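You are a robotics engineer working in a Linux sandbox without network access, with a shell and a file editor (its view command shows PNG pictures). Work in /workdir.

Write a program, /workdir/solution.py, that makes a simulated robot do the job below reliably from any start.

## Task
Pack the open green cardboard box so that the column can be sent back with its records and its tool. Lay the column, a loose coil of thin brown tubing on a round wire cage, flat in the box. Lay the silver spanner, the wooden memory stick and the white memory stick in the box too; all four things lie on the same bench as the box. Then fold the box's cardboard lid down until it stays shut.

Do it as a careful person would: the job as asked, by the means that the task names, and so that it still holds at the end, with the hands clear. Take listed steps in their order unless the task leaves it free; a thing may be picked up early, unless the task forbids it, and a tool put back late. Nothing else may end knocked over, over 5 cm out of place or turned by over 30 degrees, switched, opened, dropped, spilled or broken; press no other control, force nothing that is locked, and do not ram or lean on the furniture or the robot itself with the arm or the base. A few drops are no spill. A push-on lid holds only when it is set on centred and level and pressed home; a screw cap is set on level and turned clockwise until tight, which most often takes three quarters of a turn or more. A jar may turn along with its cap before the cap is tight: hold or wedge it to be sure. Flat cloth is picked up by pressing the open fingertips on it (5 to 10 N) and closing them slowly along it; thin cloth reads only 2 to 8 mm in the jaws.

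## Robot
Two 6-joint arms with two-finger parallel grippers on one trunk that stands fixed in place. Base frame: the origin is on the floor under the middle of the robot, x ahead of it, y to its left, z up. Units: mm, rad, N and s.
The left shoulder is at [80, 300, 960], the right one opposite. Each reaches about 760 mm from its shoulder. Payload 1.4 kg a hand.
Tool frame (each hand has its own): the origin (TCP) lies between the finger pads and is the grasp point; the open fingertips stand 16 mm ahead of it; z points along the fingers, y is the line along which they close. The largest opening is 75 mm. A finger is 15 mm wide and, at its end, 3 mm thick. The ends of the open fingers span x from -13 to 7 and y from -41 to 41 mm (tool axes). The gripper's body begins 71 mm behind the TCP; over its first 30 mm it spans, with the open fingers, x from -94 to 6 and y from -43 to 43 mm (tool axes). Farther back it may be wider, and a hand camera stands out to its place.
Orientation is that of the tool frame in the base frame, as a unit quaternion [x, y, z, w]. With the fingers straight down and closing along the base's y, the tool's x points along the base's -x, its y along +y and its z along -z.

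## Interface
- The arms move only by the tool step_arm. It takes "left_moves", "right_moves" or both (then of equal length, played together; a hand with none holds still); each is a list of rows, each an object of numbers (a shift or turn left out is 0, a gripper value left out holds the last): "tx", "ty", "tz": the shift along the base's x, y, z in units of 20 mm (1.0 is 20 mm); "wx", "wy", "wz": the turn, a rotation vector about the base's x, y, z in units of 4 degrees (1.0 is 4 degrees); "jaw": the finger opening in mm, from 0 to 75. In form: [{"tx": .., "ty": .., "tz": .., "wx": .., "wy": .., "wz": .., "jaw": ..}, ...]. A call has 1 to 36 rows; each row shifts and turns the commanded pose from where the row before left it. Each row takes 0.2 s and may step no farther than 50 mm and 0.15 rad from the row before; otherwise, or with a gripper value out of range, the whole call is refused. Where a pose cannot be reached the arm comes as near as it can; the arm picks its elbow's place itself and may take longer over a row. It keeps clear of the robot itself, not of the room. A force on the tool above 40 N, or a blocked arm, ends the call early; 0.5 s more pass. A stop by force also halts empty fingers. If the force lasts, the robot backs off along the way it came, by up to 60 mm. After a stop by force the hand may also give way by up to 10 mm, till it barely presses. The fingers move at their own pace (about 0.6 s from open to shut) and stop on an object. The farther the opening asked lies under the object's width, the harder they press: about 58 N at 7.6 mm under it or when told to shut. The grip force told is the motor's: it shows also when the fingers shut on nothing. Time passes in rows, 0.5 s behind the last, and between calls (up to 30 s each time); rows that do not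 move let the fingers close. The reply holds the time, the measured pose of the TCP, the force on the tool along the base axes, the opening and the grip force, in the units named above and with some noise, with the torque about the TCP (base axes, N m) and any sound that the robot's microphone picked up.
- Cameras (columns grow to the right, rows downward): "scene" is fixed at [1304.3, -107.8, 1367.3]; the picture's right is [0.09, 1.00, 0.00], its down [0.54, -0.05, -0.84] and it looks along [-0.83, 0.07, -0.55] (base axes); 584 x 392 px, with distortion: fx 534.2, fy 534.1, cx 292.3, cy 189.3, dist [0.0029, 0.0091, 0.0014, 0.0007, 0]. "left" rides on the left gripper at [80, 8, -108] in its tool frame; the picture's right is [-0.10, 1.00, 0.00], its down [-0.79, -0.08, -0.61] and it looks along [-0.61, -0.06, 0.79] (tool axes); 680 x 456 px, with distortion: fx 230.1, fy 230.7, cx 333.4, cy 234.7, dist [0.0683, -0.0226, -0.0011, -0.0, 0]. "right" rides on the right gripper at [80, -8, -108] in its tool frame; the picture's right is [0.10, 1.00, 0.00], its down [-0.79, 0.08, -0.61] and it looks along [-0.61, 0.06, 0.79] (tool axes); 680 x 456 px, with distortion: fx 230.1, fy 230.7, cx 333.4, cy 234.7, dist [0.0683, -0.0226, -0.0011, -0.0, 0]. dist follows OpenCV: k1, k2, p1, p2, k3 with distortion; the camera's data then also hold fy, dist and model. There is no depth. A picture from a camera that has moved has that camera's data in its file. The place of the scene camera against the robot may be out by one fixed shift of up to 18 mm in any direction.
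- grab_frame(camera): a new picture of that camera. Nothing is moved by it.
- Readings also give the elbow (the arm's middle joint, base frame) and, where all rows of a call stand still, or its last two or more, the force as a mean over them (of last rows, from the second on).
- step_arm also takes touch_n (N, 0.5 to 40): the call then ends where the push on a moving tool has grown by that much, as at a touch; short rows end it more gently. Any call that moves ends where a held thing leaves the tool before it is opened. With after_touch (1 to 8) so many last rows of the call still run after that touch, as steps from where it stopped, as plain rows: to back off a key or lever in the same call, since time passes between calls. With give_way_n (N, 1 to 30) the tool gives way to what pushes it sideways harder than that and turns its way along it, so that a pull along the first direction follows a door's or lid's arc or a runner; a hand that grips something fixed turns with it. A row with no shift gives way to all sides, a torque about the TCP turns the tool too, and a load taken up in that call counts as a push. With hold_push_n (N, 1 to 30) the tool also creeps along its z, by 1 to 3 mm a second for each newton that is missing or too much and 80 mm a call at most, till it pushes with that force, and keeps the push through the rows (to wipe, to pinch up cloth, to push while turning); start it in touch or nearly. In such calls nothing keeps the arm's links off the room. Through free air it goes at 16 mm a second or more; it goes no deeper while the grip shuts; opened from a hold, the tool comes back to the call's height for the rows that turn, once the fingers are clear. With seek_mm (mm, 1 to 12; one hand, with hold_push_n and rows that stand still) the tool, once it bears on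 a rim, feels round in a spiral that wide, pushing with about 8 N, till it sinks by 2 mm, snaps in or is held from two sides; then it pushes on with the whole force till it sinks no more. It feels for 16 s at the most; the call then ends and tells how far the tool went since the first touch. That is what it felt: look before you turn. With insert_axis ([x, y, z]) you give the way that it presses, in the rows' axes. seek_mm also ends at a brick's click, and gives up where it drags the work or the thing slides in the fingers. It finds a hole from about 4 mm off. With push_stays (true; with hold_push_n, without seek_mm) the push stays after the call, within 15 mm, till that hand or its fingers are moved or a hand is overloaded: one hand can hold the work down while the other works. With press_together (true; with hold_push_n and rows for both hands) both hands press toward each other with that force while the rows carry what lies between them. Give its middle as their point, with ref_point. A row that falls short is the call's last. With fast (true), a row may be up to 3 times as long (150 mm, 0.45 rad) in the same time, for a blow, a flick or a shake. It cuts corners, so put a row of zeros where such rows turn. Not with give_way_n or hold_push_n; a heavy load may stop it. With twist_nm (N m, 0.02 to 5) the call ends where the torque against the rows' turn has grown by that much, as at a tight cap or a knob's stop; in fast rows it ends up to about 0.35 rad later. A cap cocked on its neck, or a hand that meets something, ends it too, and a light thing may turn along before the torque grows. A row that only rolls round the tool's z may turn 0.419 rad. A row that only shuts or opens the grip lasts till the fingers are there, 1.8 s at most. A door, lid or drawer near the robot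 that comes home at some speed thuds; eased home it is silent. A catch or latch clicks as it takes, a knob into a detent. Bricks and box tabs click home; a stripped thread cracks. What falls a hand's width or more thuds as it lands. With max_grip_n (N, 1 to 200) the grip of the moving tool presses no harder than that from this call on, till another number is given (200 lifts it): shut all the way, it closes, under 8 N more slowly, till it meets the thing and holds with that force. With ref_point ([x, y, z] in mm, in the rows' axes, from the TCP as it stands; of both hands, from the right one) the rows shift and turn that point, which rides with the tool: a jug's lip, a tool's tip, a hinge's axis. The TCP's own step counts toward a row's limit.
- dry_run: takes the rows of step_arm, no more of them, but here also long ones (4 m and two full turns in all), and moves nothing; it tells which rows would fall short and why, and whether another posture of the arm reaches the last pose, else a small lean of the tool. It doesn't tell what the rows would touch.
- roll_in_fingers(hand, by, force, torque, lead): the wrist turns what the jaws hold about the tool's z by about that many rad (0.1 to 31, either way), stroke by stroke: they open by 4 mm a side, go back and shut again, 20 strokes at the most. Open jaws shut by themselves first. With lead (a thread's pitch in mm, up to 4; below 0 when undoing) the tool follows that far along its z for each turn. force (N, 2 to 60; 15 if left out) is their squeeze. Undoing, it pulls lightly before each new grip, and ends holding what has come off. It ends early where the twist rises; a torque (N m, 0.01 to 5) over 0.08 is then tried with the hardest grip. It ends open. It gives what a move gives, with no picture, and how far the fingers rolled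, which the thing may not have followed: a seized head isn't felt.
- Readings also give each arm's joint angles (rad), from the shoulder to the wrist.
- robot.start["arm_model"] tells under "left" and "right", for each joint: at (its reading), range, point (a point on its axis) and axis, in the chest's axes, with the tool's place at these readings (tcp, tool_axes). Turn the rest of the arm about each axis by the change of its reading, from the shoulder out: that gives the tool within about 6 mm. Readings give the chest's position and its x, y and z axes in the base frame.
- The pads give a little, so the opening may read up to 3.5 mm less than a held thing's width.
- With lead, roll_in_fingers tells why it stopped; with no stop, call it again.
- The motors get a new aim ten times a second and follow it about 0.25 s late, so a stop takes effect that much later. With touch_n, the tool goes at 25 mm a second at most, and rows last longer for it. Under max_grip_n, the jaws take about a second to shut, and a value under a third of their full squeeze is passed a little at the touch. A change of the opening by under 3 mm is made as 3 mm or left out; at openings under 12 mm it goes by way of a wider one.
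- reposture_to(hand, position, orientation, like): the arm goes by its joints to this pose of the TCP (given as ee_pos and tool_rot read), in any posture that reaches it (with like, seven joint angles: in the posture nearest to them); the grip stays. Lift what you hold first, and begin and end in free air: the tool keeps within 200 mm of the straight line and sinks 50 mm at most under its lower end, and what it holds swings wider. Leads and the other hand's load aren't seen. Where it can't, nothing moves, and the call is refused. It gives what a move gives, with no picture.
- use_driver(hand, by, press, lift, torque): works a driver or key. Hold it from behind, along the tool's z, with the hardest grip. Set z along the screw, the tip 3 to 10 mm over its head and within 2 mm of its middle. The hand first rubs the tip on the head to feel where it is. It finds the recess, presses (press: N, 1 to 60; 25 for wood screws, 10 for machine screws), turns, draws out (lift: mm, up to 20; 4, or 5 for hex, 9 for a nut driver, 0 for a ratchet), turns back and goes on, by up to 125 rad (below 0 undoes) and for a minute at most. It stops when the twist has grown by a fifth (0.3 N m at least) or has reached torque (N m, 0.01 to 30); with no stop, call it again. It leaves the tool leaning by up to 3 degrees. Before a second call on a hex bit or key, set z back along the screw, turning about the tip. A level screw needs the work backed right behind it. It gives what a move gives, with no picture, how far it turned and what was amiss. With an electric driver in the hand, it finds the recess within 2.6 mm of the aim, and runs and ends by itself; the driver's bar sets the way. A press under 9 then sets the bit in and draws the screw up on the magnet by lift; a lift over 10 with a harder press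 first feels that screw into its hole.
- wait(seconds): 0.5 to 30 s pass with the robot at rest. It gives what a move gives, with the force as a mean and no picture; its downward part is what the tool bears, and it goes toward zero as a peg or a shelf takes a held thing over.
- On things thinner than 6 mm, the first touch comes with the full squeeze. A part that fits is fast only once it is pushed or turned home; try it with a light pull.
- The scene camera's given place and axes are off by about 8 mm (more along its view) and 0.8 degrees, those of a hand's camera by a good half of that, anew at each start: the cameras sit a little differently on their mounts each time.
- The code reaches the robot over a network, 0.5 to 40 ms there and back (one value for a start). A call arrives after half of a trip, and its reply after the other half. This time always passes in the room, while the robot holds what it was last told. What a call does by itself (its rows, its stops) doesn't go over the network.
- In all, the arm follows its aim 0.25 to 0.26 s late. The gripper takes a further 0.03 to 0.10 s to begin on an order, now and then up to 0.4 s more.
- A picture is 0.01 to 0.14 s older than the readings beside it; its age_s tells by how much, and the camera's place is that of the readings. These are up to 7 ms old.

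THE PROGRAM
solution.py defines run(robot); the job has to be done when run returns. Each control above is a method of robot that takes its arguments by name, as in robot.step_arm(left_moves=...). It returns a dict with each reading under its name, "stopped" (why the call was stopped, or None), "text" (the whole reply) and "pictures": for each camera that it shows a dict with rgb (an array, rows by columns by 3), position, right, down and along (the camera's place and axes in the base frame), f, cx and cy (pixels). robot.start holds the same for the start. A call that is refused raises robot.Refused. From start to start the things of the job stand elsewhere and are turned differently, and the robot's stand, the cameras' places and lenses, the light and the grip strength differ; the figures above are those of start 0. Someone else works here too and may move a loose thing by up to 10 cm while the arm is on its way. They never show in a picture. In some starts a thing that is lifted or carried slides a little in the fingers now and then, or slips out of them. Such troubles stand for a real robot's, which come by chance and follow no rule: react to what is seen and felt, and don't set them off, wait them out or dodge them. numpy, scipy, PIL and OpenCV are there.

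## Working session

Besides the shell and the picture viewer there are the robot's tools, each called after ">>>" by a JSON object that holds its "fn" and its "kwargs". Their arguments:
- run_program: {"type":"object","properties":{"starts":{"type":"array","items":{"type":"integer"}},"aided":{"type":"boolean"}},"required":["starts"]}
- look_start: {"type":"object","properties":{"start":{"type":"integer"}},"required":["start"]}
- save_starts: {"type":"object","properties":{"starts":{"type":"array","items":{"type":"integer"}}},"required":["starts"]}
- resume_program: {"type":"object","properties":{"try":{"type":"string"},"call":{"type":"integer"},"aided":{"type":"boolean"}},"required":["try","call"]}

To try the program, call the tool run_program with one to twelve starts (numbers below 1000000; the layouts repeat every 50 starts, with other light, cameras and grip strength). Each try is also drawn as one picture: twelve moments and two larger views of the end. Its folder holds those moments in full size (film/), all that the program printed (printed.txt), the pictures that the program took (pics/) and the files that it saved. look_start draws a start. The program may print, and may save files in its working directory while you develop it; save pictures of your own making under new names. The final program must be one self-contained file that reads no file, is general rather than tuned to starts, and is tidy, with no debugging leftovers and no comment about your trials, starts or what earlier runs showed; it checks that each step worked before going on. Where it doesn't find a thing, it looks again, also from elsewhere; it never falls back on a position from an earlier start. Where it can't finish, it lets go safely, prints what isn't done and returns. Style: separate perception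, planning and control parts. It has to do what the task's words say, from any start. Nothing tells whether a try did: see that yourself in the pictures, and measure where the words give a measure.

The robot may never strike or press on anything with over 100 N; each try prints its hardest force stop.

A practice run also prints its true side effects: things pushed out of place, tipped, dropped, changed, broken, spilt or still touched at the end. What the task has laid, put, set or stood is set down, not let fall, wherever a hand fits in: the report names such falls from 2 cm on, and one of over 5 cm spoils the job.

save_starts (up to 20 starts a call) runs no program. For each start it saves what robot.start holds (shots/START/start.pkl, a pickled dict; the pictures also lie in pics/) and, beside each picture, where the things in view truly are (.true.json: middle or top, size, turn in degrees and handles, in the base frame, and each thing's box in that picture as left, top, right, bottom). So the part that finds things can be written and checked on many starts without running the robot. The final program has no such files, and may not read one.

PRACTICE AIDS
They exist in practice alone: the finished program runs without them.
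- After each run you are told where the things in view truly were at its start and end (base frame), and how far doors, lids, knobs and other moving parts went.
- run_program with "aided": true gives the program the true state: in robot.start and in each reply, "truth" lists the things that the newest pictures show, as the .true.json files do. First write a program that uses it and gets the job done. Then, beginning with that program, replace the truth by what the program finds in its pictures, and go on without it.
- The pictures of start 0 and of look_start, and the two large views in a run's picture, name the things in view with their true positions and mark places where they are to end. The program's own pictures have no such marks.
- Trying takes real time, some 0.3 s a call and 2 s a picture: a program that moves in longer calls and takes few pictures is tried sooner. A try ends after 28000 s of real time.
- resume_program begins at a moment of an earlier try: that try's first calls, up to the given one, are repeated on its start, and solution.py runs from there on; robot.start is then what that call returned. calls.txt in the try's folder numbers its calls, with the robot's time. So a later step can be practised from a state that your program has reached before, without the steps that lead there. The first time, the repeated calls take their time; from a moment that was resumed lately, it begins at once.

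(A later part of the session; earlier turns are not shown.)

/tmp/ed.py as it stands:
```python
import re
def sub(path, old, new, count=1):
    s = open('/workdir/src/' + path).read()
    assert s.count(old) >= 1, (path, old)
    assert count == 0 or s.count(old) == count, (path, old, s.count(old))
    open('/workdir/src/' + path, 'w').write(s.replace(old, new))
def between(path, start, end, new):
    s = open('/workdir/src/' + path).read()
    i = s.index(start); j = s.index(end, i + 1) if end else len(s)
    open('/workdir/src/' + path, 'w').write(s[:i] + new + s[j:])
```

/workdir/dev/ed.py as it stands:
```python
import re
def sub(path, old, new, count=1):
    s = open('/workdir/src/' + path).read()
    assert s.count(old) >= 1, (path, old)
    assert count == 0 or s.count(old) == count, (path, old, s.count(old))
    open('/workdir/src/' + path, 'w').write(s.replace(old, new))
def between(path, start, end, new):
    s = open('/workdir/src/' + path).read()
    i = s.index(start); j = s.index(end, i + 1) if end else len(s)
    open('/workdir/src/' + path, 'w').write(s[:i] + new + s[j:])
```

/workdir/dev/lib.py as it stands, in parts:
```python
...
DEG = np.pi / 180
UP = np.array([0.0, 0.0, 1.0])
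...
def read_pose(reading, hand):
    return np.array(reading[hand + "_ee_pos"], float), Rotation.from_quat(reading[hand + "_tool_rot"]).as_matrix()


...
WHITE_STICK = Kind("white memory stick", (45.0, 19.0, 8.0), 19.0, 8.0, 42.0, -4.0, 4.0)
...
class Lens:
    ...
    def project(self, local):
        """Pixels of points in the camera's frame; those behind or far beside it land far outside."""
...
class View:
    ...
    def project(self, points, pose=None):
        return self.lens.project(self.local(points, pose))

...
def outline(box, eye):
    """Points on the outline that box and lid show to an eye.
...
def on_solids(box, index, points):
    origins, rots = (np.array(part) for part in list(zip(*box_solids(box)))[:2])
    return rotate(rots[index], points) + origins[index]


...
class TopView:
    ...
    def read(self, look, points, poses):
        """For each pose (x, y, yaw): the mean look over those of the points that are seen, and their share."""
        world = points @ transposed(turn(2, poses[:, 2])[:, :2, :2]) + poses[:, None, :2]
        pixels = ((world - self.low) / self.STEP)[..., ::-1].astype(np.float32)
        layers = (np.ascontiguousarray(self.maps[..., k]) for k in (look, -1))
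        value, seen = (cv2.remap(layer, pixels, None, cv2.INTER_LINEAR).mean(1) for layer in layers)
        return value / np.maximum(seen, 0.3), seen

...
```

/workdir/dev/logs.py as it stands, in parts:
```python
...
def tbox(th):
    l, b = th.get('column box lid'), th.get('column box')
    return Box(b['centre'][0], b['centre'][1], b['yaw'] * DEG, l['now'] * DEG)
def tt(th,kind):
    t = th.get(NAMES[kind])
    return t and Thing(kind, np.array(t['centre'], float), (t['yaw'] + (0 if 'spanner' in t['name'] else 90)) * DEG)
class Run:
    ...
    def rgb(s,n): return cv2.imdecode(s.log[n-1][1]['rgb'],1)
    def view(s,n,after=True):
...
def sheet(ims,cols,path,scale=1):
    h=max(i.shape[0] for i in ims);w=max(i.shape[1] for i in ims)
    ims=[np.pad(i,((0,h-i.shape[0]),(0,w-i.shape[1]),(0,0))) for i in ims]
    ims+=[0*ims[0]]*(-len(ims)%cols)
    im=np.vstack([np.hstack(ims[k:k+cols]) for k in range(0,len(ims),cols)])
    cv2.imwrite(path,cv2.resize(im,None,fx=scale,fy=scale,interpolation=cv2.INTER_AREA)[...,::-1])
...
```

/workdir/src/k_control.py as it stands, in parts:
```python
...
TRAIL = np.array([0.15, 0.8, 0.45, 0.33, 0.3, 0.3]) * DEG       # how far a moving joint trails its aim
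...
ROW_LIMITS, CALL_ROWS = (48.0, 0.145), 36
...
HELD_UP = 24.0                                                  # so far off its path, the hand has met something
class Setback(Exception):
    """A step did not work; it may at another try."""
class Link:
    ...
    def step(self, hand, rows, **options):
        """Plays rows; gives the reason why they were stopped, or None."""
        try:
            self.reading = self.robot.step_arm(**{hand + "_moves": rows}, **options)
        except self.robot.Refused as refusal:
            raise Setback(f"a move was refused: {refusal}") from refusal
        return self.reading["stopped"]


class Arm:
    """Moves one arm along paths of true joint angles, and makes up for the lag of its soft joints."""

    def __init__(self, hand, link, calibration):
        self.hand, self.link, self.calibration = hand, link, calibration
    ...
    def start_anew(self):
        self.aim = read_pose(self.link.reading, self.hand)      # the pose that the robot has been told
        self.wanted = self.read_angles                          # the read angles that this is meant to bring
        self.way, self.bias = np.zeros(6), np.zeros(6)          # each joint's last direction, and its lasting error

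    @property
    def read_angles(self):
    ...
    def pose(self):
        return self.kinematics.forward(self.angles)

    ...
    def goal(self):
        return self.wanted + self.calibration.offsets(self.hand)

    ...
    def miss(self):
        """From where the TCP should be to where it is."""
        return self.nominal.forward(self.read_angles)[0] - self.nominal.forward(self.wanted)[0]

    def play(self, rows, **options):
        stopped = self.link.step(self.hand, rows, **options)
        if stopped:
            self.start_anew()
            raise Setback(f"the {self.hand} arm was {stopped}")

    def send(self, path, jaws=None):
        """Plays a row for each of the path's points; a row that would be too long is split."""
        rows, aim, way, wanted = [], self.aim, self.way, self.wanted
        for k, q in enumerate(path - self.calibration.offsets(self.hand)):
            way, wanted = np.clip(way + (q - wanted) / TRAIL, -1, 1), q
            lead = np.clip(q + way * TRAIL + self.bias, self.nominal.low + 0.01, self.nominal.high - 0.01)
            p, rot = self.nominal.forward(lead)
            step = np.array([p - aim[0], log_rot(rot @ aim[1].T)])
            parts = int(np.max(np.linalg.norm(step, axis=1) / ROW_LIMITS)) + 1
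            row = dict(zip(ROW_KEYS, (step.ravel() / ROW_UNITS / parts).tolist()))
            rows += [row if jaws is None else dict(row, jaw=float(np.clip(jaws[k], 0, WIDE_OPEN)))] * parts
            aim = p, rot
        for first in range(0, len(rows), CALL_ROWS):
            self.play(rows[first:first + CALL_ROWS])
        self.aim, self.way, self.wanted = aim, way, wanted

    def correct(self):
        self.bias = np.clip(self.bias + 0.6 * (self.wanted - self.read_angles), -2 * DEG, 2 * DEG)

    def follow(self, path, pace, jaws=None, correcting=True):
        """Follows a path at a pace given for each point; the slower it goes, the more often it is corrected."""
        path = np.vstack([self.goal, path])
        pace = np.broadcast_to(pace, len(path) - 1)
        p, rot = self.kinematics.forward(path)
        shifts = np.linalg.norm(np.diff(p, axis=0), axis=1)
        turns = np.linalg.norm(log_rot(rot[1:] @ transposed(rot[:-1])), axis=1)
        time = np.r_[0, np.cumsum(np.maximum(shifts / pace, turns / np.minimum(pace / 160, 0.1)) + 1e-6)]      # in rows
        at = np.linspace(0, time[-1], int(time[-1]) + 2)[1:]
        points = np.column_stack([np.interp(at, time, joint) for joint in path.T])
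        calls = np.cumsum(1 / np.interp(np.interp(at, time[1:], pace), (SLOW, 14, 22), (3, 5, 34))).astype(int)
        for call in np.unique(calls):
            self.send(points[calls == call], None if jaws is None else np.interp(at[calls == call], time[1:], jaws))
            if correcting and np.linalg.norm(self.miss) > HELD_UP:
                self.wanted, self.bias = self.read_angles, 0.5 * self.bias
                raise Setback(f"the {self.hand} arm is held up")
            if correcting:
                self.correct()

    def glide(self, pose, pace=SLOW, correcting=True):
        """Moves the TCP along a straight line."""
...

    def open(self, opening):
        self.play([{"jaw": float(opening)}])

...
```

>>> {"fn": "resume_program", "kwargs": {"try": "028_start125", "call": 1}}

```text
start 125: the program ran to its end; ended at 16 s after 9 calls; force stops 0; side effects: none; picture: runs/031_start125/film.png
truly, at the start (base frame, mm): capillary column middle [578.0, 309.0, 767.0], turned 144.0 degrees; column box top [548.0, -47.0, 753.0], turned -84.0 degrees; wooden memory stick middle [484.0, -249.0, 755.0], turned -52.0 degrees; white memory stick middle [485.0, -331.0, 754.0], turned 1.0 degrees; 10 mm spanner middle [537.0, -401.0, 753.0], turned -20.0 degrees; column box lid middle [636.0, -37.0, 955.0], turned to 79.9 degrees (shut 0.0, open 100.0); column box middle [548.0, -47.0, 799.0], turned -84.0 degrees
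truly, at the end (base frame, mm): capillary column middle [578.0, 309.0, 767.0], turned 144.0 degrees; column box top [548.0, -47.0, 753.0], turned -84.0 degrees; wooden memory stick middle [484.0, -249.0, 755.0], turned -52.0 degrees; white memory stick middle [485.0, -331.0, 754.0], turned 1.0 degrees; 10 mm spanner middle [537.0, -401.0, 753.0], turned -20.0 degrees; column box lid middle [636.0, -37.0, 955.0], turned to 79.9 degrees (shut 0.0, open 100.0); column box middle [548.0, -47.0, 799.0], turned -84.0 degrees
truly, parts that move: column box lid turns from 0 (shut) to 100 (open) degrees: 79.9 at the start, 79.9 to 79.9 on the way, 79.9 at the end
up [396.1, 301.1, 1005.9] [0.0, 1.0, -0.002, -0.003] [-0.005, 0.443, 0.0, 1.176, 1.525, 1.567, -0.003] None [('left hand out of reach, approached as far as the arm can', 'row 4 (row 4: joint 4 at its end (1 is at the shoulder); short by 36.0 mm and 0.0 rad)')]
out [403.8, 300.8, 1008.9] [0.0, 1.0, -0.002, 0.006] [-0.003, 0.464, 0.0, 1.133, 1.532, 1.567, -0.003] None [('left hand out of reach, approached as far as the arm can', 'row 1 (row 1: joint 4 at its end (1 is at the shoulder); short by 31.0 mm and 0.0 rad)')]
beyond [407.4, 300.9, 1007.3] [0.0, 1.0, -0.002, 0.007] [-0.003, 0.48, 0.0, 1.117, 1.532, 1.567, -0.003] None [('left hand out of reach, approached as far as the arm can', 'row 1 (row 1: joint 4 at its end (1 is at the shoulder); short by 36.0 mm and 0.0 rad)')]
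still [407.4, 300.9, 1007.4] [0.0, 1.0, -0.002, 0.007] [-0.003, 0.48, 0.0, 1.117, 1.532, 1.567, -0.003] None []
back [211.9, 300.5, 1006.4] [-0.001, 1.0, -0.002, 0.01] [-0.005, -0.304, 0.0, 1.972, 1.452, 1.567, -0.005] None []
back [162.0, 300.3, 1005.5] [0.0, 1.0, -0.002, 0.011] [-0.005, -0.496, 0.0, 2.089, 1.525, 1.567, -0.005] None [('left hand out of reach, approached as far as the arm can', 'row 2 (row 2: joint 4 at its end (1 is at the shoulder); short by 30.0 mm and 0.0 rad)')]
beyond+back in one call [418.6, 300.9, 1004.5] [0.0, 1.0, -0.002, 0.014] [-0.003, 0.513, 0.0, 1.075, 1.525, 1.567, -0.003] None [('left hand out of reach, approached as far as the arm can', 'row 7 (row 7: joint 4 at its end (1 is at the shoulder); short by 21.0 mm and 0.0 rad)')]
roll beyond [418.4, 303.3, 1001.0] [0.882, -0.472, -0.011, -0.003] [-0.112, 0.265, 0.0, 1.435, 1.456, 1.588, 2.047] None [('left hand out of reach, approached as far as the arm can', 'row 16 (row 16: joint 6 at its end (1 is at the shoulder); short by 1.0 mm and 0.07 rad)')]
roll back [418.9, 303.4, 999.8] [0.309, 0.951, -0.004, 0.004] [0.052, 0.497, 0.0, 1.119, 1.518, 1.56, -0.574] None []
```

```bash
cd /workdir && cat > solution.py <<'EOF'
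def run(robot):
    def show(tag, r):
        print(tag, r["left_ee_pos"], r["left_tool_rot"], r["left_joint angles"], r["left_moment"], r["left_gripper_width"], r["stopped"], [v for k, v in r.items() if "reach" in k])
    show("start", robot.start)
    show("still", robot.step_arm(left_moves=[{"tx": 0.0}]))
    show("open", robot.step_arm(left_moves=[{"jaw": 56.0}]))
    show("still", robot.step_arm(left_moves=[{"tx": 0.0}] * 3))
    show("up", robot.step_arm(left_moves=[{"tz": 0.5}] * 4))
EOF
```

```text
(no output)
```

>>> {"fn": "resume_program", "kwargs": {"try": "028_start131", "call": 111}}

```text
start 131: the program ran to its end; ended at 218 s after 4 calls; force stops 0; side effects: column box was pushed out of place; picture: runs/032_start131/film.png
truly, at the start (base frame, mm): capillary column middle [545.0, 353.0, 767.0], turned -151.0 degrees; column box top [607.0, -2.0, 753.0], turned 110.0 degrees; wooden memory stick middle [489.0, -366.0, 755.0], turned -28.0 degrees; white memory stick middle [436.0, -455.0, 754.0], turned -123.0 degrees; 10 mm spanner middle [467.0, -233.0, 753.0], turned -172.0 degrees; column box lid middle [524.0, -32.0, 955.0], turned to 79.9 degrees (shut 0.0, open 100.0); column box middle [607.0, -2.0, 799.0], turned 110.0 degrees; headspace cap middle [805.0, -260.0, 821.0], turned -90.0 degrees; headspace cap middle [805.0, -364.0, 821.0], turned -90.0 degrees; headspace cap middle [813.0, -312.0, 821.0], turned -90.0 degrees; headspace vial middle [805.0, -260.0, 787.0], turned -90.0 degrees; headspace vial middle [805.0, -364.0, 787.0], turned -90.0 degrees; headspace vial middle [813.0, -312.0, 787.0], turned -90.0 degrees; vial cap middle [804.0, -200.0, 782.0], turned -90.0 degrees; vial cap middle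 [804.0, -143.0, 782.0], turned -90.0 degrees
truly, at the end (base frame, mm): capillary column middle [580.0, 4.0, 771.0], turned -171.0 degrees; wooden memory stick middle [489.0, -366.0, 755.0], turned -28.0 degrees; white memory stick middle [436.0, -455.0, 754.0], turned -123.0 degrees; 10 mm spanner middle [467.0, -233.0, 753.0], turned -172.0 degrees; column box lid middle [564.0, -89.0, 956.0], turned to 81.6 degrees (shut 0.0, open 100.0); column box middle [536.0, -2.0, 799.0], turned -162.0 degrees; vial cap middle [804.0, -100.0, 782.0], turned -90.0 degrees; vial cap middle [804.0, -143.0, 782.0], turned -90.0 degrees; vial cap middle [847.0, -100.0, 782.0], turned -90.0 degrees; vial cap middle [804.0, -200.0, 782.0], turned -90.0 degrees
truly, parts that move: column box lid turns from 0 (shut) to 100 (open) degrees: 79.9 at the start, 79.9 to 82 on the way, 81.6 at the end
start [465.7, 88.0, 835.5] [-0.128, 0.971, 0.034, 0.198] [0.525, 0.675, 0.0, 1.497, 0.686, 1.866, 0.744] [0.0, 0.21, -0.18] 2.8 None []
still [465.7, 88.0, 835.5] [-0.128, 0.971, 0.034, 0.198] [0.525, 0.675, 0.0, 1.497, 0.686, 1.866, 0.744] [-0.01, 0.22, -0.13] 2.8 None []
open [466.0, 87.8, 834.9] [-0.127, 0.971, 0.034, 0.198] [0.525, 0.677, 0.0, 1.497, 0.682, 1.864, 0.742] [0.0, 0.03, -0.02] 55.6 None ["row 1 (row 1: the arm can't take that pose from this posture; short by 0.0 mm and 0.07 rad)"]
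still [466.0, 87.8, 834.9] [-0.127, 0.971, 0.034, 0.198] [0.525, 0.677, 0.0, 1.497, 0.682, 1.864, 0.742] [-0.01, 0.02, 0.01] 55.6 None []
up [472.8, 84.6, 879.8] [-0.126, 0.973, 0.04, 0.191] [0.524, 0.675, 0.0, 1.311, 0.89, 1.864, 0.742] [-0.02, -0.04, 0.0] 55.6 None []
```

```bash
cd /workdir && cat > solution.py <<'EOF'
def run(robot):
    def show(tag, r):
        print(tag, r["left_ee_pos"], r["left_tool_rot"], r["left_joint angles"], r["left_moment"], r["left_gripper_width"], r["stopped"], [v for k, v in r.items() if "reach" in k])
    show("start", robot.start)
    show("untwist", robot.step_arm(left_moves=[{"wy": 0.15, "wz": -0.13}]))
    show("still", robot.step_arm(left_moves=[{"tx": 0.0}] * 3))
    show("open", robot.step_arm(left_moves=[{"jaw": 56.0}]))
    show("still", robot.step_arm(left_moves=[{"tx": 0.0}] * 3))
    show("up", robot.step_arm(left_moves=[{"tz": 1}] * 4))
    show("wiggle", robot.step_arm(left_moves=[{"wz": 1}, {"wz": -1}, {"wz": -.5}, {"wz": .5}, {"wx": 1}, {"wx": -1.5}, {"wx": .5}]))
EOF
```

```text
(no output)
```

>>> {"fn": "resume_program", "kwargs": {"try": "028_start131", "call": 111}}

```text
start 131: the program ran to its end; ended at 220 s after 6 calls; force stops 0; side effects: column box was pushed out of place; picture: runs/033_start131/film.png
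truly, at the start (base frame, mm): capillary column middle [545.0, 353.0, 767.0], turned -151.0 degrees; column box top [607.0, -2.0, 753.0], turned 110.0 degrees; wooden memory stick middle [489.0, -366.0, 755.0], turned -28.0 degrees; white memory stick middle [436.0, -455.0, 754.0], turned -123.0 degrees; 10 mm spanner middle [467.0, -233.0, 753.0], turned -172.0 degrees; column box lid middle [524.0, -32.0, 955.0], turned to 79.9 degrees (shut 0.0, open 100.0); column box middle [607.0, -2.0, 799.0], turned 110.0 degrees; headspace cap middle [805.0, -260.0, 821.0], turned -90.0 degrees; headspace cap middle [805.0, -364.0, 821.0], turned -90.0 degrees; headspace cap middle [813.0, -312.0, 821.0], turned -90.0 degrees; headspace vial middle [805.0, -260.0, 787.0], turned -90.0 degrees; headspace vial middle [805.0, -364.0, 787.0], turned -90.0 degrees; headspace vial middle [813.0, -312.0, 787.0], turned -90.0 degrees; vial cap middle [804.0, -200.0, 782.0], turned -90.0 degrees; vial cap middle [804.0, -143.0, 782.0], turned -90.0 degrees
truly, at the end (base frame, mm): capillary column middle [580.0, 4.0, 771.0], turned -171.0 degrees; column box top [536.0, -1.0, 753.0], turned -162.0 degrees; wooden memory stick middle [489.0, -366.0, 755.0], turned -28.0 degrees; white memory stick middle [436.0, -455.0, 754.0], turned -123.0 degrees; 10 mm spanner middle [467.0, -233.0, 753.0], turned -172.0 degrees; column box lid middle [564.0, -89.0, 956.0], turned to 81.6 degrees (shut 0.0, open 100.0); column box middle [536.0, -1.0, 799.0], turned -162.0 degrees; vial cap middle [804.0, -100.0, 782.0], turned -90.0 degrees; vial cap middle [804.0, -143.0, 782.0], turned -90.0 degrees; vial cap middle [847.0, -100.0, 782.0], turned -90.0 degrees
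truly, parts that move: column box lid turns from 0 (shut) to 100 (open) degrees: 79.9 at the start, 79.9 to 81.8 on the way, 81.6 at the end
start [465.7, 88.0, 835.5] [-0.128, 0.971, 0.034, 0.198] [0.525, 0.675, 0.0, 1.497, 0.686, 1.866, 0.744] [0.0, 0.21, -0.18] 2.8 None []
untwist [465.6, 87.9, 835.6] [-0.127, 0.971, 0.034, 0.198] [0.525, 0.675, 0.0, 1.496, 0.688, 1.866, 0.744] [0.0, 0.06, -0.13] 2.8 None []
still [465.6, 87.9, 835.7] [-0.127, 0.971, 0.034, 0.198] [0.525, 0.675, 0.0, 1.496, 0.688, 1.866, 0.744] [0.05, 0.04, -0.13] 2.8 None []
open [467.8, 86.8, 837.8] [-0.132, 0.97, 0.033, 0.202] [0.525, 0.675, 0.0, 1.489, 0.688, 1.868, 0.752] [0.01, 0.1, -0.08] 55.6 None []
still [467.9, 86.8, 838.0] [-0.131, 0.97, 0.032, 0.202] [0.525, 0.675, 0.0, 1.489, 0.688, 1.868, 0.752] [-0.02, 0.09, -0.06] 55.6 None []
up [474.0, 83.2, 921.2] [-0.136, 0.968, 0.028, 0.21] [0.527, 0.614, 0.0, 1.255, 0.965, 1.871, 0.757] [-0.09, -0.08, -0.02] 55.6 None []
wiggle [473.2, 83.0, 926.3] [-0.135, 0.967, 0.024, 0.214] [0.527, 0.599, 0.0, 1.26, 0.963, 1.871, 0.756] [-0.1, -0.01, -0.11] 55.6 None []
```

```bash
cd /workdir && cat > /tmp/e.py <<'EOF'
import sys; sys.path.insert(0,'/workdir/dev')
from ed import *
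sub('k_control.py', '''        return self.reading["stopped"]

''', '''        return self.reading["stopped"]

    def fell_short(self, hand):
        """Whether a row of the last call fell short; no later row has then been played."""
        return f"{hand} hand out of reach" in self.reading["text"]

''')
sub('k_control.py', '''    def play(self, rows, **options):
        stopped = self.link.step(self.hand, rows, **options)
        if stopped:
            self.start_anew()
            raise Setback(f"the {self.hand} arm was {stopped}")
''', '''    def play(self, rows, **options):
        """Whether the robot could do what the rows ask."""
        stopped = self.link.step(self.hand, rows, **options)
        if stopped:
            self.start_anew()
            raise Setback(f"the {self.hand} arm was {stopped}")
        return not self.link.fell_short(self.hand)
''')
sub('k_control.py', '''            self.play(rows[first:first + CALL_ROWS])
''', '''            if not self.play(rows[first:first + CALL_ROWS]):
                self.start_anew()
                raise Setback(f"the {self.hand} arm has fallen short")
''')
sub('k_control.py', '''    def follow(self, path''', '''    def relent(self):
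        """Takes the aim back to where the hand is. If that moves the hand on, it was the reckoned aim that was off."""
        self.wanted, self.way, self.bias = self.read_angles, np.zeros(6), np.zeros(6)
        self.send(self.goal[None])
        if np.linalg.norm(self.miss) > HELD_UP / 2:
            self.start_anew()

    def follow(self, path''')
sub('k_control.py', '''                self.wanted, self.bias = self.read_angles, 0.5 * self.bias
''', '''                self.relent()
''')
between('k_control.py', '    def open(self, opening)', '\n\n\n', '''    def open(self, opening, **options):
        """Sets the opening. Where the wrist is twisted off its aim, the robot gives that twist up meanwhile."""
        if not self.play([{"jaw": float(opening)}], **options):
            self.aim = self.aim[0], read_pose(self.link.reading, self.hand)[1]

    def grip(self, force):
        self.open(0, max_grip_n=force)''')
EOF
python /tmp/e.py; tail -22 src/k_control.py; for s in 124 128; do grep -B16 -A22 "SETBACK" runs/028_start$s/trace.txt | grep -v -E "fit (left|right) ok|PATH" | cut -c1-200; echo ======; done
```

```text
    def settle(self, within=2.0):
        for _ in range(4):
            if np.linalg.norm(self.miss) > within:
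                self.send(self.goal[None])
                self.correct()

    def touch_down(self, pose, beyond):
        """Comes to a pose at which the hand or its load meets the ground, and leans on that a little."""
        self.glide((pose[0] + 7 * way_out(pose[1]), pose[1]))
        self.settle()
        self.glide(pose, 4, correcting=False)
        self.glide((pose[0] - beyond * UP, pose[1]), 4, correcting=False)

    def open(self, opening, **options):
        """Sets the opening. Where the wrist is twisted off its aim, the robot gives that twist up meanwhile."""
        if not self.play([{"jaw": float(opening)}], **options):
            self.aim = self.aim[0], read_pose(self.link.reading, self.hand)[1]

    def grip(self, force):
        self.open(0, max_grip_n=force)


[  204 c115 p40]    settle right p [509.5  62.2 836.7] miss [ 0.1 -1.3 -1.3] F [0.5, 0.5, 1.7] jaw 57.4
[  208 c116 p40]    grip right p [507.8  61.6 833.1] miss [-1.5 -1.8 -4.9] F [-2.8, -4.1, 0.6] jaw 2.8
[  220 c127 p40]    settle right p [ 572.8 -102.4  837.3] miss [-0.1 -0.1 -0.7] F [-0.3, -0.3, -1.2] jaw 2.8
[  221 c128 p40]    open right p [ 573.3 -100.6  839.4] miss [0.4 1.7 1.4] F [-3.1, -0.3, 0.1] jaw 55.8
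[  221 c129 p41] pick right spanner None
[  221 c129 p41]    plan_transfer 2+5 grasp [58.4 17.6 -0.7] -0.35 lay [-73.5 -20. ] [131.9   4.   -3.8]
[  226 c131 p41]    travel right p [ 593.5 -228.7  861.2] miss [1.1 0.  3. ] F [-7.5, -0.7, -0.7] jaw 74.7 clear 54 5s
[  226 c133 p43]    spot spanner ['r'] 0.84 [ 604.8 -221.7] err [ 1.5 -4.8] yaw -0
[  226 c133 p43]    plan_transfer 2+4 grasp [55.9 16.8 -0.8] -0.39 lay [-72.9 -20.3] [130.9   3.2  -3.9]
[  229 c134 p43]    travel right p [ 595.2 -237.3  803.1] miss [-0.4 -0.9 -4. ] F [8.8, 1.2, 0.3] jaw 44.6 clear 33 3s
[  229 c136 p45]    is_there [-2.1 -1.  -0. ]
[  235 c143 p45]    settle right p [ 594.3 -233.   769.9] miss [-1.7  0.7 -4.2] F [-2.1, -1.1, -0.6] jaw 38.8
[  237 c145 p45]    touch_down right p [ 598.  -233.5  769.8] miss [ 1.5 -0.3  8.7] F [-3.6, -1.4, -0.3] jaw 38.8
[  239 c146 p45]    grip right p [ 599.1 -232.9  770.9] miss [2.6 0.3 9.8] F [6.9, -0.4, 0.6] jaw 0.0
[  239 c146 p45] SETBACK the fingers have missed the spanner
[  239 c146 p45] recover
[  242 c148 p45]    BIGMISS right p [ 599.7 -235.2  806.9] miss [ 4.7  0.1 11.6] F [-6.6, -1.1, -1.6] jaw 0.0
[  246 c150 p45]    travel right p [ 340.6 -449.2  972.8] miss [0.6 0.8 2.8] F [2.6, -0.5, -0.1] jaw 75.0 clear 109 4s
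[  246 c150 p45] pack spanner
[  246 c153 p48]    spot wooden memory stick ['s', 'l', 'r'] 0.67 [ 489.  -225.4] err [ 2.1 -1.4] yaw -1
[  246 c153 p48]    spot spanner ['s', 'l', 'r'] 0.78 [ 607.9 -218.7] err [ 1.  -1.3] yaw 1
[  246 c153 p48]    spot white memory stick ['s', 'l', 'r'] 0.68 [ 630.8 -323.2] err [1.3 0.3] yaw 2
[  246 c153 p48]    plan_stage right None 7
[  246 c153 p48] pick right spanner None
[  246 c153 p48]    plan_transfer 2+6 grasp [59.8 19.4 -1. ] -0.26 lay [-74.4 -21.1] [130.5   4.3  -3.5]
[  254 c154 p48]    travel right p [ 599.4 -233.4  850.6] miss [-1.9  0.2 -1.3] F [-14.2, -2.6, -1.8] jaw 75.0 clear 52 7s
[  254 c156 p50]    spot spanner ['r'] 0.83 [ 608.  -219.1] err [ 1.2 -1.9] yaw 1
[  254 c156 p50]    plan_transfer 3+4 grasp [57.8 18.  -0.5] -0.49 lay [-71.5 -20.1] [130.7   2.8  -4.2]
[  256 c157 p50]    travel right p [ 597.1 -236.   804.3] miss [-1.   1.3 -2.7] F [-10.3, -1.3, 0.5] jaw 53.0 clear 35 2s
[  256 c159 p52]    is_there [-1.3 -2.6 -0. ]
[  260 c162 p52]    settle right p [ 598.7 -234.6  772.8] miss [-0.9  0.5 -1.3] F [-9.9, -0.8, 1.5] jaw 37.8
[  262 c164 p52]    touch_down right p [ 600.1 -233.8  765.8] miss [0.1 0.8 4.7] F [5.1, 0.0, 3.6] jaw 37.8
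[  264 c165 p52]    grip right p [ 597.7 -232.   765.3] miss [-2.3  2.6  4.1] F [-14.6, -1.8, 1.8] jaw 10.2
======
[  130 c69 p27]    spot spanner ['s', 'l', 'r'] 0.82 [ 559.7 -214.6] err [ 0.1 -3.7] yaw -1
[  130 c69 p27]    spot white memory stick ['s', 'l', 'r'] 0.67 [ 400.2 -343.2] err [ 1.1 -1.9] yaw 2
[  130 c69 p27]    plan_stage right None 5
[  130 c69 p27] pick right spanner None
[  130 c69 p27]    plan_transfer 2+3 grasp [47.4 12.9  0.1] -0.50 lay [-73.8 -20.4] [94.1  1.  -4.8]
[  145 c71 p27]    travel left p [339.1 450.1 970.4] miss [-0.9  0.1  0.3] F [2.5, 0.3, 2.0] jaw 74.9 clear 102 16s
[  149 c72 p27]    travel right p [ 541.5 -231.5  852.8] miss [ 3.1 -0.5  0.1] F [-11.6, -1.2, -1.7] jaw 74.9 clear 66 4s
[  149 c74 p29]    spot spanner ['r'] 0.84 [ 559.7 -215.6] err [ 0.7 -4.7] yaw 1
[  149 c74 p29]    plan_transfer 2+3 grasp [48.2 12.8  0.1] -0.49 lay [-78.7 -20.4] [95.6  0.5 -3.3]
[  154 c75 p29]    travel right p [ 543.  -230.   806.1] miss [-4.  -0.6 -0.8] F [-3.3, -0.5, 0.8] jaw 38.2 clear 37 4s
[  154 c77 p31]    is_there [ 0.   0.4 -0. ]
[  160 c84 p31]    settle right p [ 546.9 -227.5  770.9] miss [-1.2  0.3 -3. ] F [7.1, 0.8, -0.8] jaw 38.2
[  162 c86 p31]    touch_down right p [ 552.  -226.7  770. ] miss [3.6 0.9 9.1] F [-2.2, 0.1, 1.5] jaw 38.2
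[  164 c87 p31]    grip right p [ 553.1 -226.   770.9] miss [ 4.7  1.6 10. ] F [1.0, -0.3, 0.0] jaw 0.0
[  164 c87 p31] SETBACK the fingers have missed the spanner
[  164 c87 p31] recover
[  166 c89 p31]    BIGMISS right p [ 551.  -227.3  804.8] miss [4.  1.8 9.7] F [2.4, 0.3, -2.6] jaw 0.0
[  171 c91 p31]    travel right p [ 339.5 -449.3  970.9] miss [-0.5  0.7  1. ] F [0.0, 1.0, -0.3] jaw 74.2 clear 100 4s
[  171 c91 p31] pack spanner
[  171 c94 p34]    spot wooden memory stick ['s', 'l', 'r'] 0.71 [ 386.6 -250.6] err [ 0.4 -5.8] yaw -1
[  171 c94 p34]    spot spanner ['s', 'l', 'r'] 0.85 [ 550.  -230.7] err [ 1.7 -2.7] yaw -1
[  171 c94 p34]    spot white memory stick ['s', 'l', 'r'] 0.69 [ 399.3 -343.7] err [ 1.8 -2.9] yaw 2
[  171 c94 p34]    plan_stage right None 5
[  171 c94 p34] pick right spanner None
[  171 c94 p34]    plan_transfer 2+3 grasp [47.6 10.6 -0.1] -0.61 lay [-73.2 -19.6] [96.  -0.1 -5.2]
[  181 c95 p34]    travel right p [ 533.2 -244.7  849.7] miss [1.2 2.4 0.3] F [1.9, 0.6, 0.5] jaw 74.2 clear 67 10s
[  181 c97 p36]    spot spanner ['r'] 0.84 [ 548.8 -232. ] err [-0.1 -4. ] yaw -0
[  181 c97 p36]    plan_transfer 2+3 grasp [47.9 11.3 -0. ] -0.50 lay [-75.1 -20.2] [96.6  0.3 -5.2]
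[  186 c98 p36]    travel right p [ 534.8 -245.7  804.5] miss [-1.6  0.  -2.4] F [4.9, 1.8, 1.0] jaw 49.0 clear 35 4s
[  186 c100 p38]    is_there [ 1.  -0.7 -0. ]
[  189 c103 p38]    settle right p [ 537.8 -244.7  772.8] miss [-0.7  0.6 -1. ] F [-0.4, 0.2, 1.8] jaw 40.0
[  191 c105 p38]    touch_down right p [ 538.  -245.4  764.9] miss [-0.7 -0.4  4. ] F [-2.1, -0.3, 3.7] jaw 40.0
[  193 c106 p38]    grip right p [ 537.2 -244.3  765. ] miss [-1.5  0.7  4.1] F [6.1, 1.1, 3.1] jaw 10.1
======
```

```bash
cd /workdir && for s in 132 120; do grep -B22 -A12 "SETBACK" runs/028_start$s/trace.txt | grep -v -E "PATH" | cut -c1-200; echo ======; done
```

```text
[  257 c155 p51]    spot wooden memory stick ['r'] 1.00 [600.3  23.2] err [6.2 0.5] yaw 0
[  257 c155 p51] pack white memory stick
[  257 c157 p53]    fit left ok  n84 0.97 s2 err [ 1.8 -1.8  0.3 -0. ] off [ 0.1  0.5 -0.4 -1.5 -0.1  1.2] doubt 2.3
[  257 c158 p54]    fit right ok  n48 1.00 s1 err [ 2.  -1.8  0.3  0.1] off [ 0.3  0.5 -1.8 -5.1  2.2  0.2] doubt 1.6
[  257 c158 p54]    spot white memory stick ['s', 'l', 'r'] 0.75 [ 569.3 -399.3] err [-4.1 -3.6] yaw 3
[  257 c158 p54]    plan_stage right None 12
[  257 c158 p54] pick right white memory stick None
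[  257 c158 p54]    plan_transfer 3+9 grasp [101.4  -8.8  -1.3] 0.22 lay [-110.1   63.9] [148.4   4.7 -27.5]
[  269 c159 p54]    travel right p [ 578.  -353.9  841.4] miss [-1.5  0.1 -0.9] F [2.8, 0.7, -0.4] jaw 74.9 clear 48 12s
[  269 c161 p56]    fit right BAD n5 0.50 s0 err [ 1.8 -1.9  0.2 -0. ] off [ 0.3  0.5 -1.8 -5.1  2.2  0.2] doubt 1.8
[  269 c161 p56]    spot white memory stick ['r'] 0.84 [ 576.7 -402.5] err [ 4.1 -6.7] yaw -2
[  269 c161 p56]    plan_transfer 3+6 grasp [100.3  -5.2  -4. ] 0.03 lay [-113.5   -4.5] [158.4   4.1 -17.3]
[  273 c162 p56]    travel right p [ 570.9 -396.6  804.4] miss [-2.4 -0.3 -2.5] F [7.6, 0.0, 0.8] jaw 45.1 clear 34 4s
[  273 c164 p58]    fit right BAD n0 0.00 s0 err [ 1.7 -1.9  0.2 -0.1] off [ 0.3  0.5 -1.8 -5.1  2.2  0.3] doubt 1.9
[  273 c164 p58]    is_there None
[  275 c165 p58]    travel right p [ 585.2 -360.6  851.3] miss [ 4.9 -0.9  8.5] F [9.9, -1.3, 0.4] jaw 74.9 clear 49 3s
[  275 c167 p60]    fit right BAD n13 0.72 s1 err [ 1.7 -1.9  0.2 -0.1] off [ 0.3  0.5 -1.8 -5.1  2.2  0.3] doubt 1.9
[  275 c167 p60]    spot white memory stick ['r'] 0.67 [ 502.5 -342.4] err [ 3.5 -1.2] yaw -1
[  275 c167 p60]    plan_transfer 1+4 grasp [102.1   2.4   0.3] 0.01 lay [-113.5  -23. ] [165.8   3.5 -10. ]
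[  279 c168 p60]    travel right p [ 502.5 -339.7  811.6] miss [ 1.2 -1.   4.6] F [-0.9, -0.3, -0.6] jaw 45.1 clear 42 4s
[  279 c170 p62]    fit right BAD n1 0.05 s0 err [ 1.6 -1.9  0.2 -0.1] off [ 0.3  0.5 -1.8 -5.1  2.2  0.3] doubt 1.8
[  279 c170 p62]    is_there None
[  279 c170 p62] SETBACK the white memory stick keeps being moved
[  279 c170 p62] recover
[  287 c174 p62]    travel right p [ 342.9 -449.8  970.3] miss [ 2.8  0.1 -0.2] F [6.5, -3.0, 1.9] jaw 74.9 clear 100 4s
[  287 c174 p62] pack white memory stick
[  287 c176 p64]    fit left ok  n105 0.98 s2 err [ 1.5 -1.9  0.2  0.2] off [ 0.2  0.4 -0.3 -1.5 -0.1  1.1] doubt 2.0
[  287 c177 p65]    fit right ok  n96 0.94 s4 err [ 1.1 -2.4  0.2  0.4] off [ 0.3  0.3 -1.7 -5.   2.2  0.4] doubt 2.4
[  287 c177 p65]    spot white memory stick ['s', 'l', 'r'] 0.69 [ 495.6 -343.1] err [-2.8 -1.6] yaw 1
[  287 c177 p65]    plan_stage right None 4
[  287 c177 p65] pick right white memory stick None
[  287 c177 p65]    plan_transfer 0+4 grasp [-66.6   5.9   1.7] -0.03 lay [-113.2  -24.4] [-14.8   3.3  10.4]
[  296 c178 p65]    travel right p [ 482.6 -350.1  832.3] miss [-4.7 -1.3 -1. ] F [-7.4, 0.1, -0.8] jaw 74.9 clear 62 10s
[  296 c180 p67]    fit right BAD n0 0.00 s0 err [ 1.2 -2.3  0.2  0. ] off [ 0.3  0.3 -1.7 -5.   2.2  0.4] doubt 1.8
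[  296 c180 p67]    spot white memory stick ['r'] 0.77 [ 494.9 -345.4] err [-3.5 -4. ] yaw 1
======
[  214 c106 p35]    grip right p [ 572.6 -164.8  835.3] miss [-1.5  0.9 -2.5] F [-3.6, -1.7, 0.3] jaw 2.9
[  222 c115 p35]    settle right p [ 506.8 -168.   841. ] miss [-0.8 -1.1  3.2] F [-3.6, -1.5, -1.9] jaw 2.9
[  223 c116 p35]    open right p [ 514.3 -166.9  842.7] miss [6.7 0.1 4.2] F [1.9, 1.4, -0.9] jaw 55.8
[  223 c117 p36] pick right spanner None
[  223 c117 p36]    plan_transfer 1+4 grasp [45.8  1.7  0.2] -0.42 lay [-83.7 -14.8] [130.8   0.5  -1.2]
[  226 c118 p36]    BIGMISS right p [ 546.4 -190.5  893.3] miss [10.   0.4  5.8] F [9.2, 2.9, 0.1] jaw 55.8
[  230 c119 p36]    travel right p [ 507.5 -413.6  843.4] miss [ 2.4 -1.9 -0.8] F [-2.1, 0.9, -0.3] jaw 74.9 clear 68 6s
[  230 c121 p38]    fit right ok  n47 1.00 s2 err [ 2.8 -1.2 -0.2  1. ] off [-0.4  0.4  0.7 -6.  -0.8  1.1] doubt 2.0
[  230 c121 p38]    spot spanner ['r'] 0.80 [ 512.6 -407.1] err [ 1.3 -6.9] yaw 1
[  230 c121 p38]    plan_transfer 1+3 grasp [43.6  1.5 -0.5] -0.33 lay [-86.7 -22. ] [130.1   0.8   0.6]
[  233 c122 p38]    travel right p [ 504.5 -414.2  804.3] miss [-0.8 -1.2 -1.9] F [-12.9, 1.3, 0.3] jaw 38.7 clear 35 3s
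[  233 c124 p40]    fit right ok  n28 1.00 s1 err [ 2.8 -1.2 -0.2  1. ] off [-0.4  0.3  0.7 -5.9 -0.8  1.1] doubt 2.1
[  233 c124 p40]    is_there None
[  234 c125 p40]    travel right p [ 507.3 -415.9  842.9] miss [ 1.6 -0.8  2.7] F [10.2, -1.3, 0.5] jaw 74.9 clear 66 2s
[  234 c127 p42]    fit right ok  n49 1.00 s0 err [ 2.8 -1.3 -0.2  0.9] off [-0.4  0.3  0.7 -5.9 -0.7  1.1] doubt 2.0
[  234 c127 p42]    spot spanner ['r'] 0.76 [ 562.1 -472.5] err [-0.7 -4. ] yaw -1
[  234 c127 p42]    plan_transfer 4+5 grasp [25.3 17.3 -0.2] -0.74 lay [-69.7 -47.8] [35.8  1.7 -4.2]
[  237 c128 p42]    travel right p [ 538.7 -484.9  809.2] miss [ 2.  -0.9  2. ] F [3.5, -1.2, 0.6] jaw 38.7 clear 39 3s
[  237 c130 p44]    fit right ok  n89 1.00 s2 err [ 2.8 -1.3 -0.3  0.9] off [-0.3  0.2  0.8 -5.9 -0.8  1.1] doubt 1.9
[  237 c130 p44]    is_there [ 3.1 -1.1 -0. ]
[  244 c137 p44]    settle right p [ 539.2 -484.4  770.5] miss [-0.8  0.6 -3.5] F [-0.8, 1.2, -0.5] jaw 38.7
[  246 c139 p44]    touch_down right p [ 543.2 -486.3  770.6] miss [ 2.7 -1.5  9.2] F [8.1, -2.8, -0.3] jaw 38.7
[  248 c140 p44] SETBACK the right arm was stopped in row 1 (right hand): the held thing left the tool; the commanded pose is now the measured one
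[  248 c140 p44] recover
[  254 c144 p44]    travel right p [ 342.8 -451.1  975.2] miss [ 2.8 -1.1  5. ] F [5.5, -2.6, 2.4] jaw 74.9 clear 109 3s
[  254 c144 p44] pack spanner
[  254 c146 p46]    fit left ok  n89 0.95 s2 err [ 2.7 -1.1 -0.3  0.8] off [ 0.3 -0.1  0.6  4.7  0.5  1. ] doubt 2.2
[  254 c147 p47]    fit right ok  n128 0.96 s7 err [ 2.3 -1.6 -0.3  0.3] off [-0.3  0.1  0.8 -6.2 -0.9  1. ] doubt 1.8
[  254 c147 p47]    spot wooden memory stick ['s', 'l', 'r'] 0.67 [ 484.9 -240.2] err [4.9 1.2] yaw 0
[  254 c147 p47]    spot spanner ['s', 'l', 'r'] 0.76 [ 549.6 -482.5] err [ 3.  -0.8] yaw 3
[  254 c147 p47]    spot white memory stick ['s', 'l', 'r'] 0.80 [ 509.4 -294.8] err [ 2.7 -0.3] yaw 2
[  254 c147 p47]    plan_stage right None 10
[  254 c147 p47] pick right spanner None
[  254 c147 p47]    plan_transfer 2+9 grasp [23.3 13.9 -0.2] -0.50 lay [-78.4 -17.2] [18.5  7.  -1.9]
[  260 c148 p47]    travel right p [ 518.4 -468.   839.2] miss [-5.5  1.6 -5.7] F [9.0, -3.2, 1.0] jaw 74.9 clear 58 6s
======
```

```bash
cd /workdir && cat > dev/ctl_stats.py <<'EOF'
import re, sys, glob, numpy as np
num = r'[-\d.e]+'
def vec(l, key):
    m = re.search(key + r' \[([^\]]*)\]', l); return np.array([float(x) for x in m.group(1).replace(',', ' ').split()])
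rows = []; big = []; trav = []; sett = []; nrun = 0; calls = 0
for b in sys.argv[1:]:
    for f in sorted(glob.glob(f'/workdir/runs/{b}_start*/trace.txt')):
        L = open(f).read().split('\n'); nrun += 1
        for i, l in enumerate(L):
            if 'BIGMISS' in l: big.append(np.linalg.norm(vec(l, 'miss')))
            if '   travel ' in l: trav.append(vec(l, 'miss'))
            if '   settle ' in l: sett.append(vec(l, 'miss'))
            if 'touch_down' in l:
                s = next(x for x in L[i::-1] if 'settle' in x); nx = L[i + 1]
                pick = ' open ' not in nx
                ok = pick and 'grip' in nx and float(nx.split('jaw')[1]) > 1.2
                rows.append((pick, ok, *vec(s, 'miss'), *vec(l, 'miss'), vec(l, 'F')[2], f.split('/')[-2]))
P = [r for r in rows if r[0]]; A = np.array([r[1:-1] for r in P], float)
print(nrun, 'runs; picks', len(P), 'failed', int((1 - A[:, 0]).sum()), '; BIGMISS per run', round(len(big) / nrun, 1), 'max', np.round(sorted(big)[-4:], 0))
print('travel end miss rms', np.sqrt(np.mean(np.square(trav), 0)).round(1), ' settle rms', np.sqrt(np.mean(np.square(sett), 0)).round(1))
print('pick touch: xy rms', np.sqrt(np.mean(A[:, 4:6] ** 2, 0)).round(1), 'z pct', np.percentile(A[:, 6], [5, 25, 50, 75, 95]).round(1), 'Fz pct', np.percentile(A[:, 7], [5, 25, 50, 75, 95]).round(1))
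for r in P:
    if not r[1] or r[8] < 1 or r[4] < -2.5: print('  ', r[-1], 'ok' if r[1] else 'FAIL', 'settle z', r[4], 'touch', r[5:8], 'Fz', r[8])
B = np.array([r[1:-1] for r in rows if not r[0]], float)
print('lay touch: xy rms', np.sqrt(np.mean(B[:, 4:6] ** 2, 0)).round(1), 'z pct', np.percentile(B[:, 6], [5, 25, 50, 75, 95]).round(1), 'Fz pct', np.percentile(B[:, 7], [5, 25, 50, 75, 95]).round(1))
EOF
python dev/ctl_stats.py 022 024 028 | sed 's/np.float64//g'
```

```text
36 runs; picks 113 failed 4 ; BIGMISS per run 2.1 max [17. 17. 23. 23.]
travel end miss rms [1.7 1.4 2.9]  settle rms [1.  0.7 1.4]
pick touch: xy rms [1.5 0.6] z pct [3.9 4.8 5.5 6.6 8.9] Fz pct [1.  2.6 4.2 5.2 7.4]
   022_start103 ok settle z -3.4 touch ((2.1), (-0.8), (6.3)) Fz 1.7
   022_start116 ok settle z 1.4 touch ((1.5), (-1.1), (8.8)) Fz 0.4
   022_start121 ok settle z -4.9 touch ((1.2), (0.6), (9.1)) Fz 1.1
   022_start133 ok settle z -3.0 touch ((3.0), (-0.4), (9.2)) Fz 1.9
   024_start100 ok settle z -4.6 touch ((1.6), (-1.0), (7.0)) Fz 1.5
   024_start106 ok settle z -3.6 touch ((2.7), (0.2), (7.5)) Fz 2.6
   024_start107 FAIL settle z 0.8 touch ((2.4), (-0.1), (9.1)) Fz 1.9
   024_start110 ok settle z -3.5 touch ((1.3), (0.2), (6.4)) Fz 0.9
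   024_start113 ok settle z -5.1 touch ((3.7), (-0.4), (6.8)) Fz 1.6
   028_start120 FAIL settle z -3.5 touch ((2.7), (-1.5), (9.2)) Fz -0.3
   028_start120 ok settle z -7.1 touch ((3.1), (-1.4), (6.9)) Fz 1.0
   028_start123 ok settle z -4.9 touch ((2.5), (-0.6), (6.6)) Fz 1.7
   028_start124 FAIL settle z -4.2 touch ((1.5), (-0.3), (8.7)) Fz -0.3
   028_start124 ok settle z -2.3 touch ((1.3), (0.9), (4.5)) Fz -0.1
   028_start127 ok settle z 0.8 touch ((1.5), (-0.6), (5.0)) Fz 0.2
   028_start128 FAIL settle z -3.0 touch ((3.6), (0.9), (9.1)) Fz 1.5
   028_start128 ok settle z -3.2 touch ((4.2), (-0.7), (7.1)) Fz 1.7
lay touch: xy rms [1.4 0.9] z pct [1.4 3.3 4.3 5.5 6.7] Fz pct [0.6 1.6 2.3 3.3 4.2]
```

```bash
cd /workdir && cat > /tmp/e.py <<'EOF'
import sys; sys.path.insert(0,'/workdir/dev')
from ed import *
sub('k_control.py', '''        self.way, self.bias = np.zeros(6), np.zeros(6)          # each joint's last direction, and its lasting error
''', '''        self.way, self.bias = np.zeros(6), np.zeros(6)          # each joint's last direction, and its lasting error
        self.came_from = self.read_angles                       # the read angles before the last move
''')
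sub('k_control.py', '''        rows, aim, way, wanted = [], self.aim, self.way, self.wanted
''', '''        rows, aim, way, wanted = [], self.aim, self.way, self.wanted
        self.came_from = self.read_angles
''')
sub('k_control.py', '''        self.bias = np.clip(self.bias + 0.6 * (self.wanted - self.read_angles), -2 * DEG, 2 * DEG)
''', '''        """Leads each joint against its error. Unless it has just overshot, that goes first into taking up its play."""
        change = 0.6 * (self.wanted - self.read_angles)
        overshot = (self.read_angles - self.came_from) * np.sign(change) < -0.1 * DEG
        way = np.where(overshot, self.way, np.clip(self.way + change / TRAIL, -1, 1))
        self.way, self.bias = way, np.clip(self.bias + change - (way - self.way) * TRAIL, -2 * DEG, 2 * DEG)
''')
sub('k_control.py', '''        self.glide((pose[0] - beyond * UP, pose[1]), 4, correcting=False)
''', '''        self.glide((pose[0] - beyond * UP, pose[1]), 4, correcting=False)
        if self.miss[2] > beyond + 1.5:                         # friction may hold it above the ground
            self.glide((pose[0] - (beyond + 4) * UP, pose[1]), 4, correcting=False)
''')
EOF
python /tmp/e.py; dev/build.sh; python dev/lint.py; dev/build.sh dev/dbg.py; cd dev; python logs.py 028_start132 56 58 60 62
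```

```text
used once: []
2291 lines; longest 120
```

View /workdir/view/s.png

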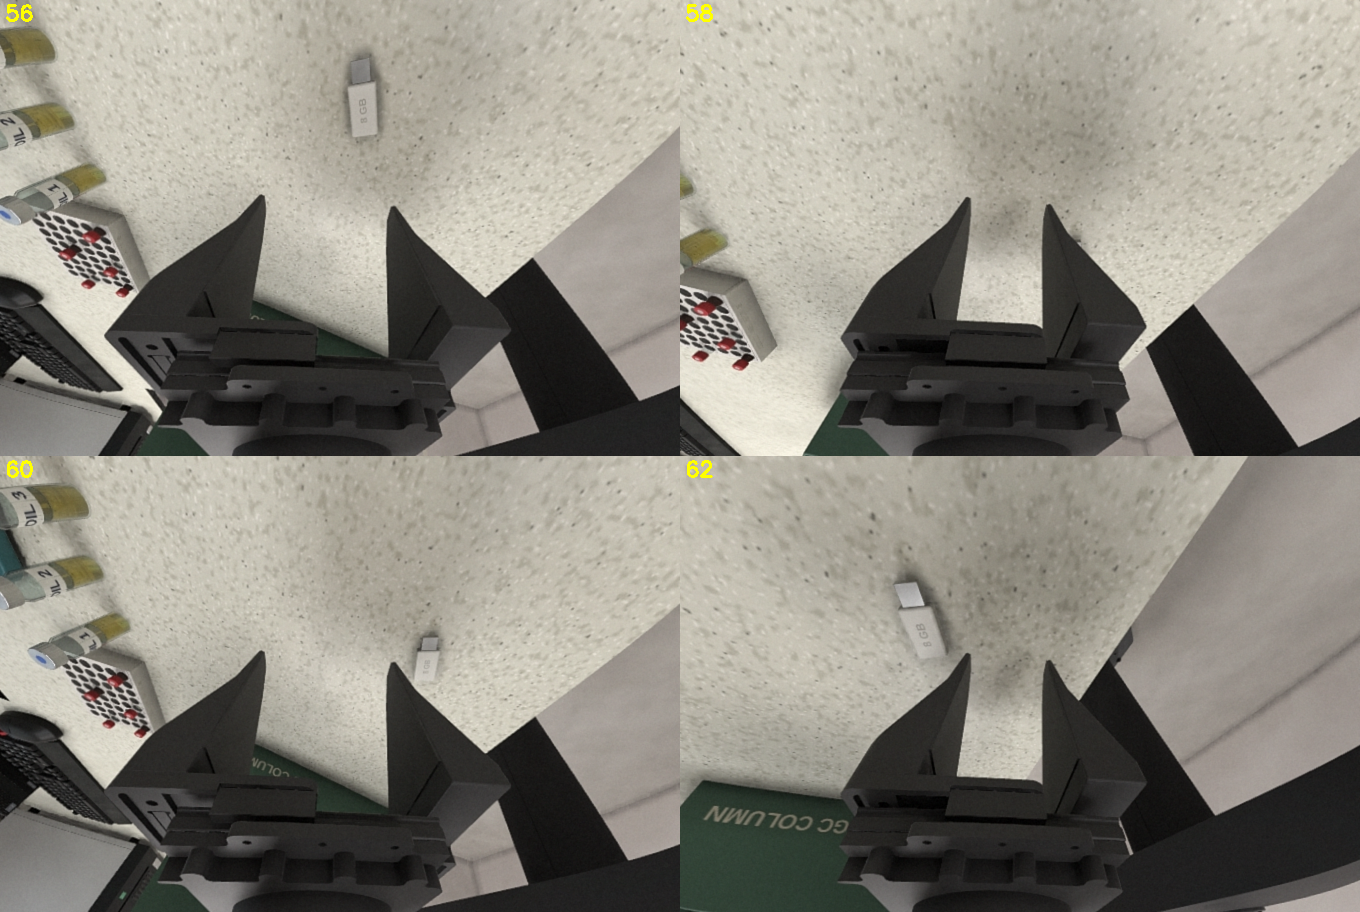

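```bash
cd /workdir/dev && cat > /tmp/c.py <<'EOF'
from logs import *
np.set_printoptions(precision=1, suppress=True)
r = Run('028_start132'); ims = []
for n in (58, 60, 61, 62, 63, 65):
    cam, pic, reading, th, *_ = r.log[n-1]
    v = r.view(n); t = tt(th, WHITE_STICK)
    print(n, cam, {k: pic[k] for k in pic if k in ('age_s', 'position')}, reading['right_ee_pos'], reading['t'], t.centre, v.project(t.centre), r.things[WHITE_STICK].centre)
    im = r.rgb(n).copy()
    cv2.circle(im, tuple(int(x) for x in v.project(t.centre)), 6, (255, 0, 0), 2)
    b = tbox(th); idx, pts, *_ = outline(b, v.pose[0])
    for p in v.project(on_solids(b, idx, pts)): cv2.circle(im, tuple(int(x) for x in p), 1, (255, 255, 0), -1)
    ims.append(im)
sheet(ims[1:5], 2, '/workdir/view/s.png')
EOF
PYTHONPATH=. python /tmp/c.py
```

```text
Traceback (most recent call last):
  File "/tmp/c.py", line 1, in <module>
    from logs import *
  File "/workdir/dev/logs.py", line 1, in <module>
    from lib import *
  File "/workdir/dev/lib.py", line 11, in <module>
    import cv2
ModuleNotFoundError: No module named 'cv2'
```

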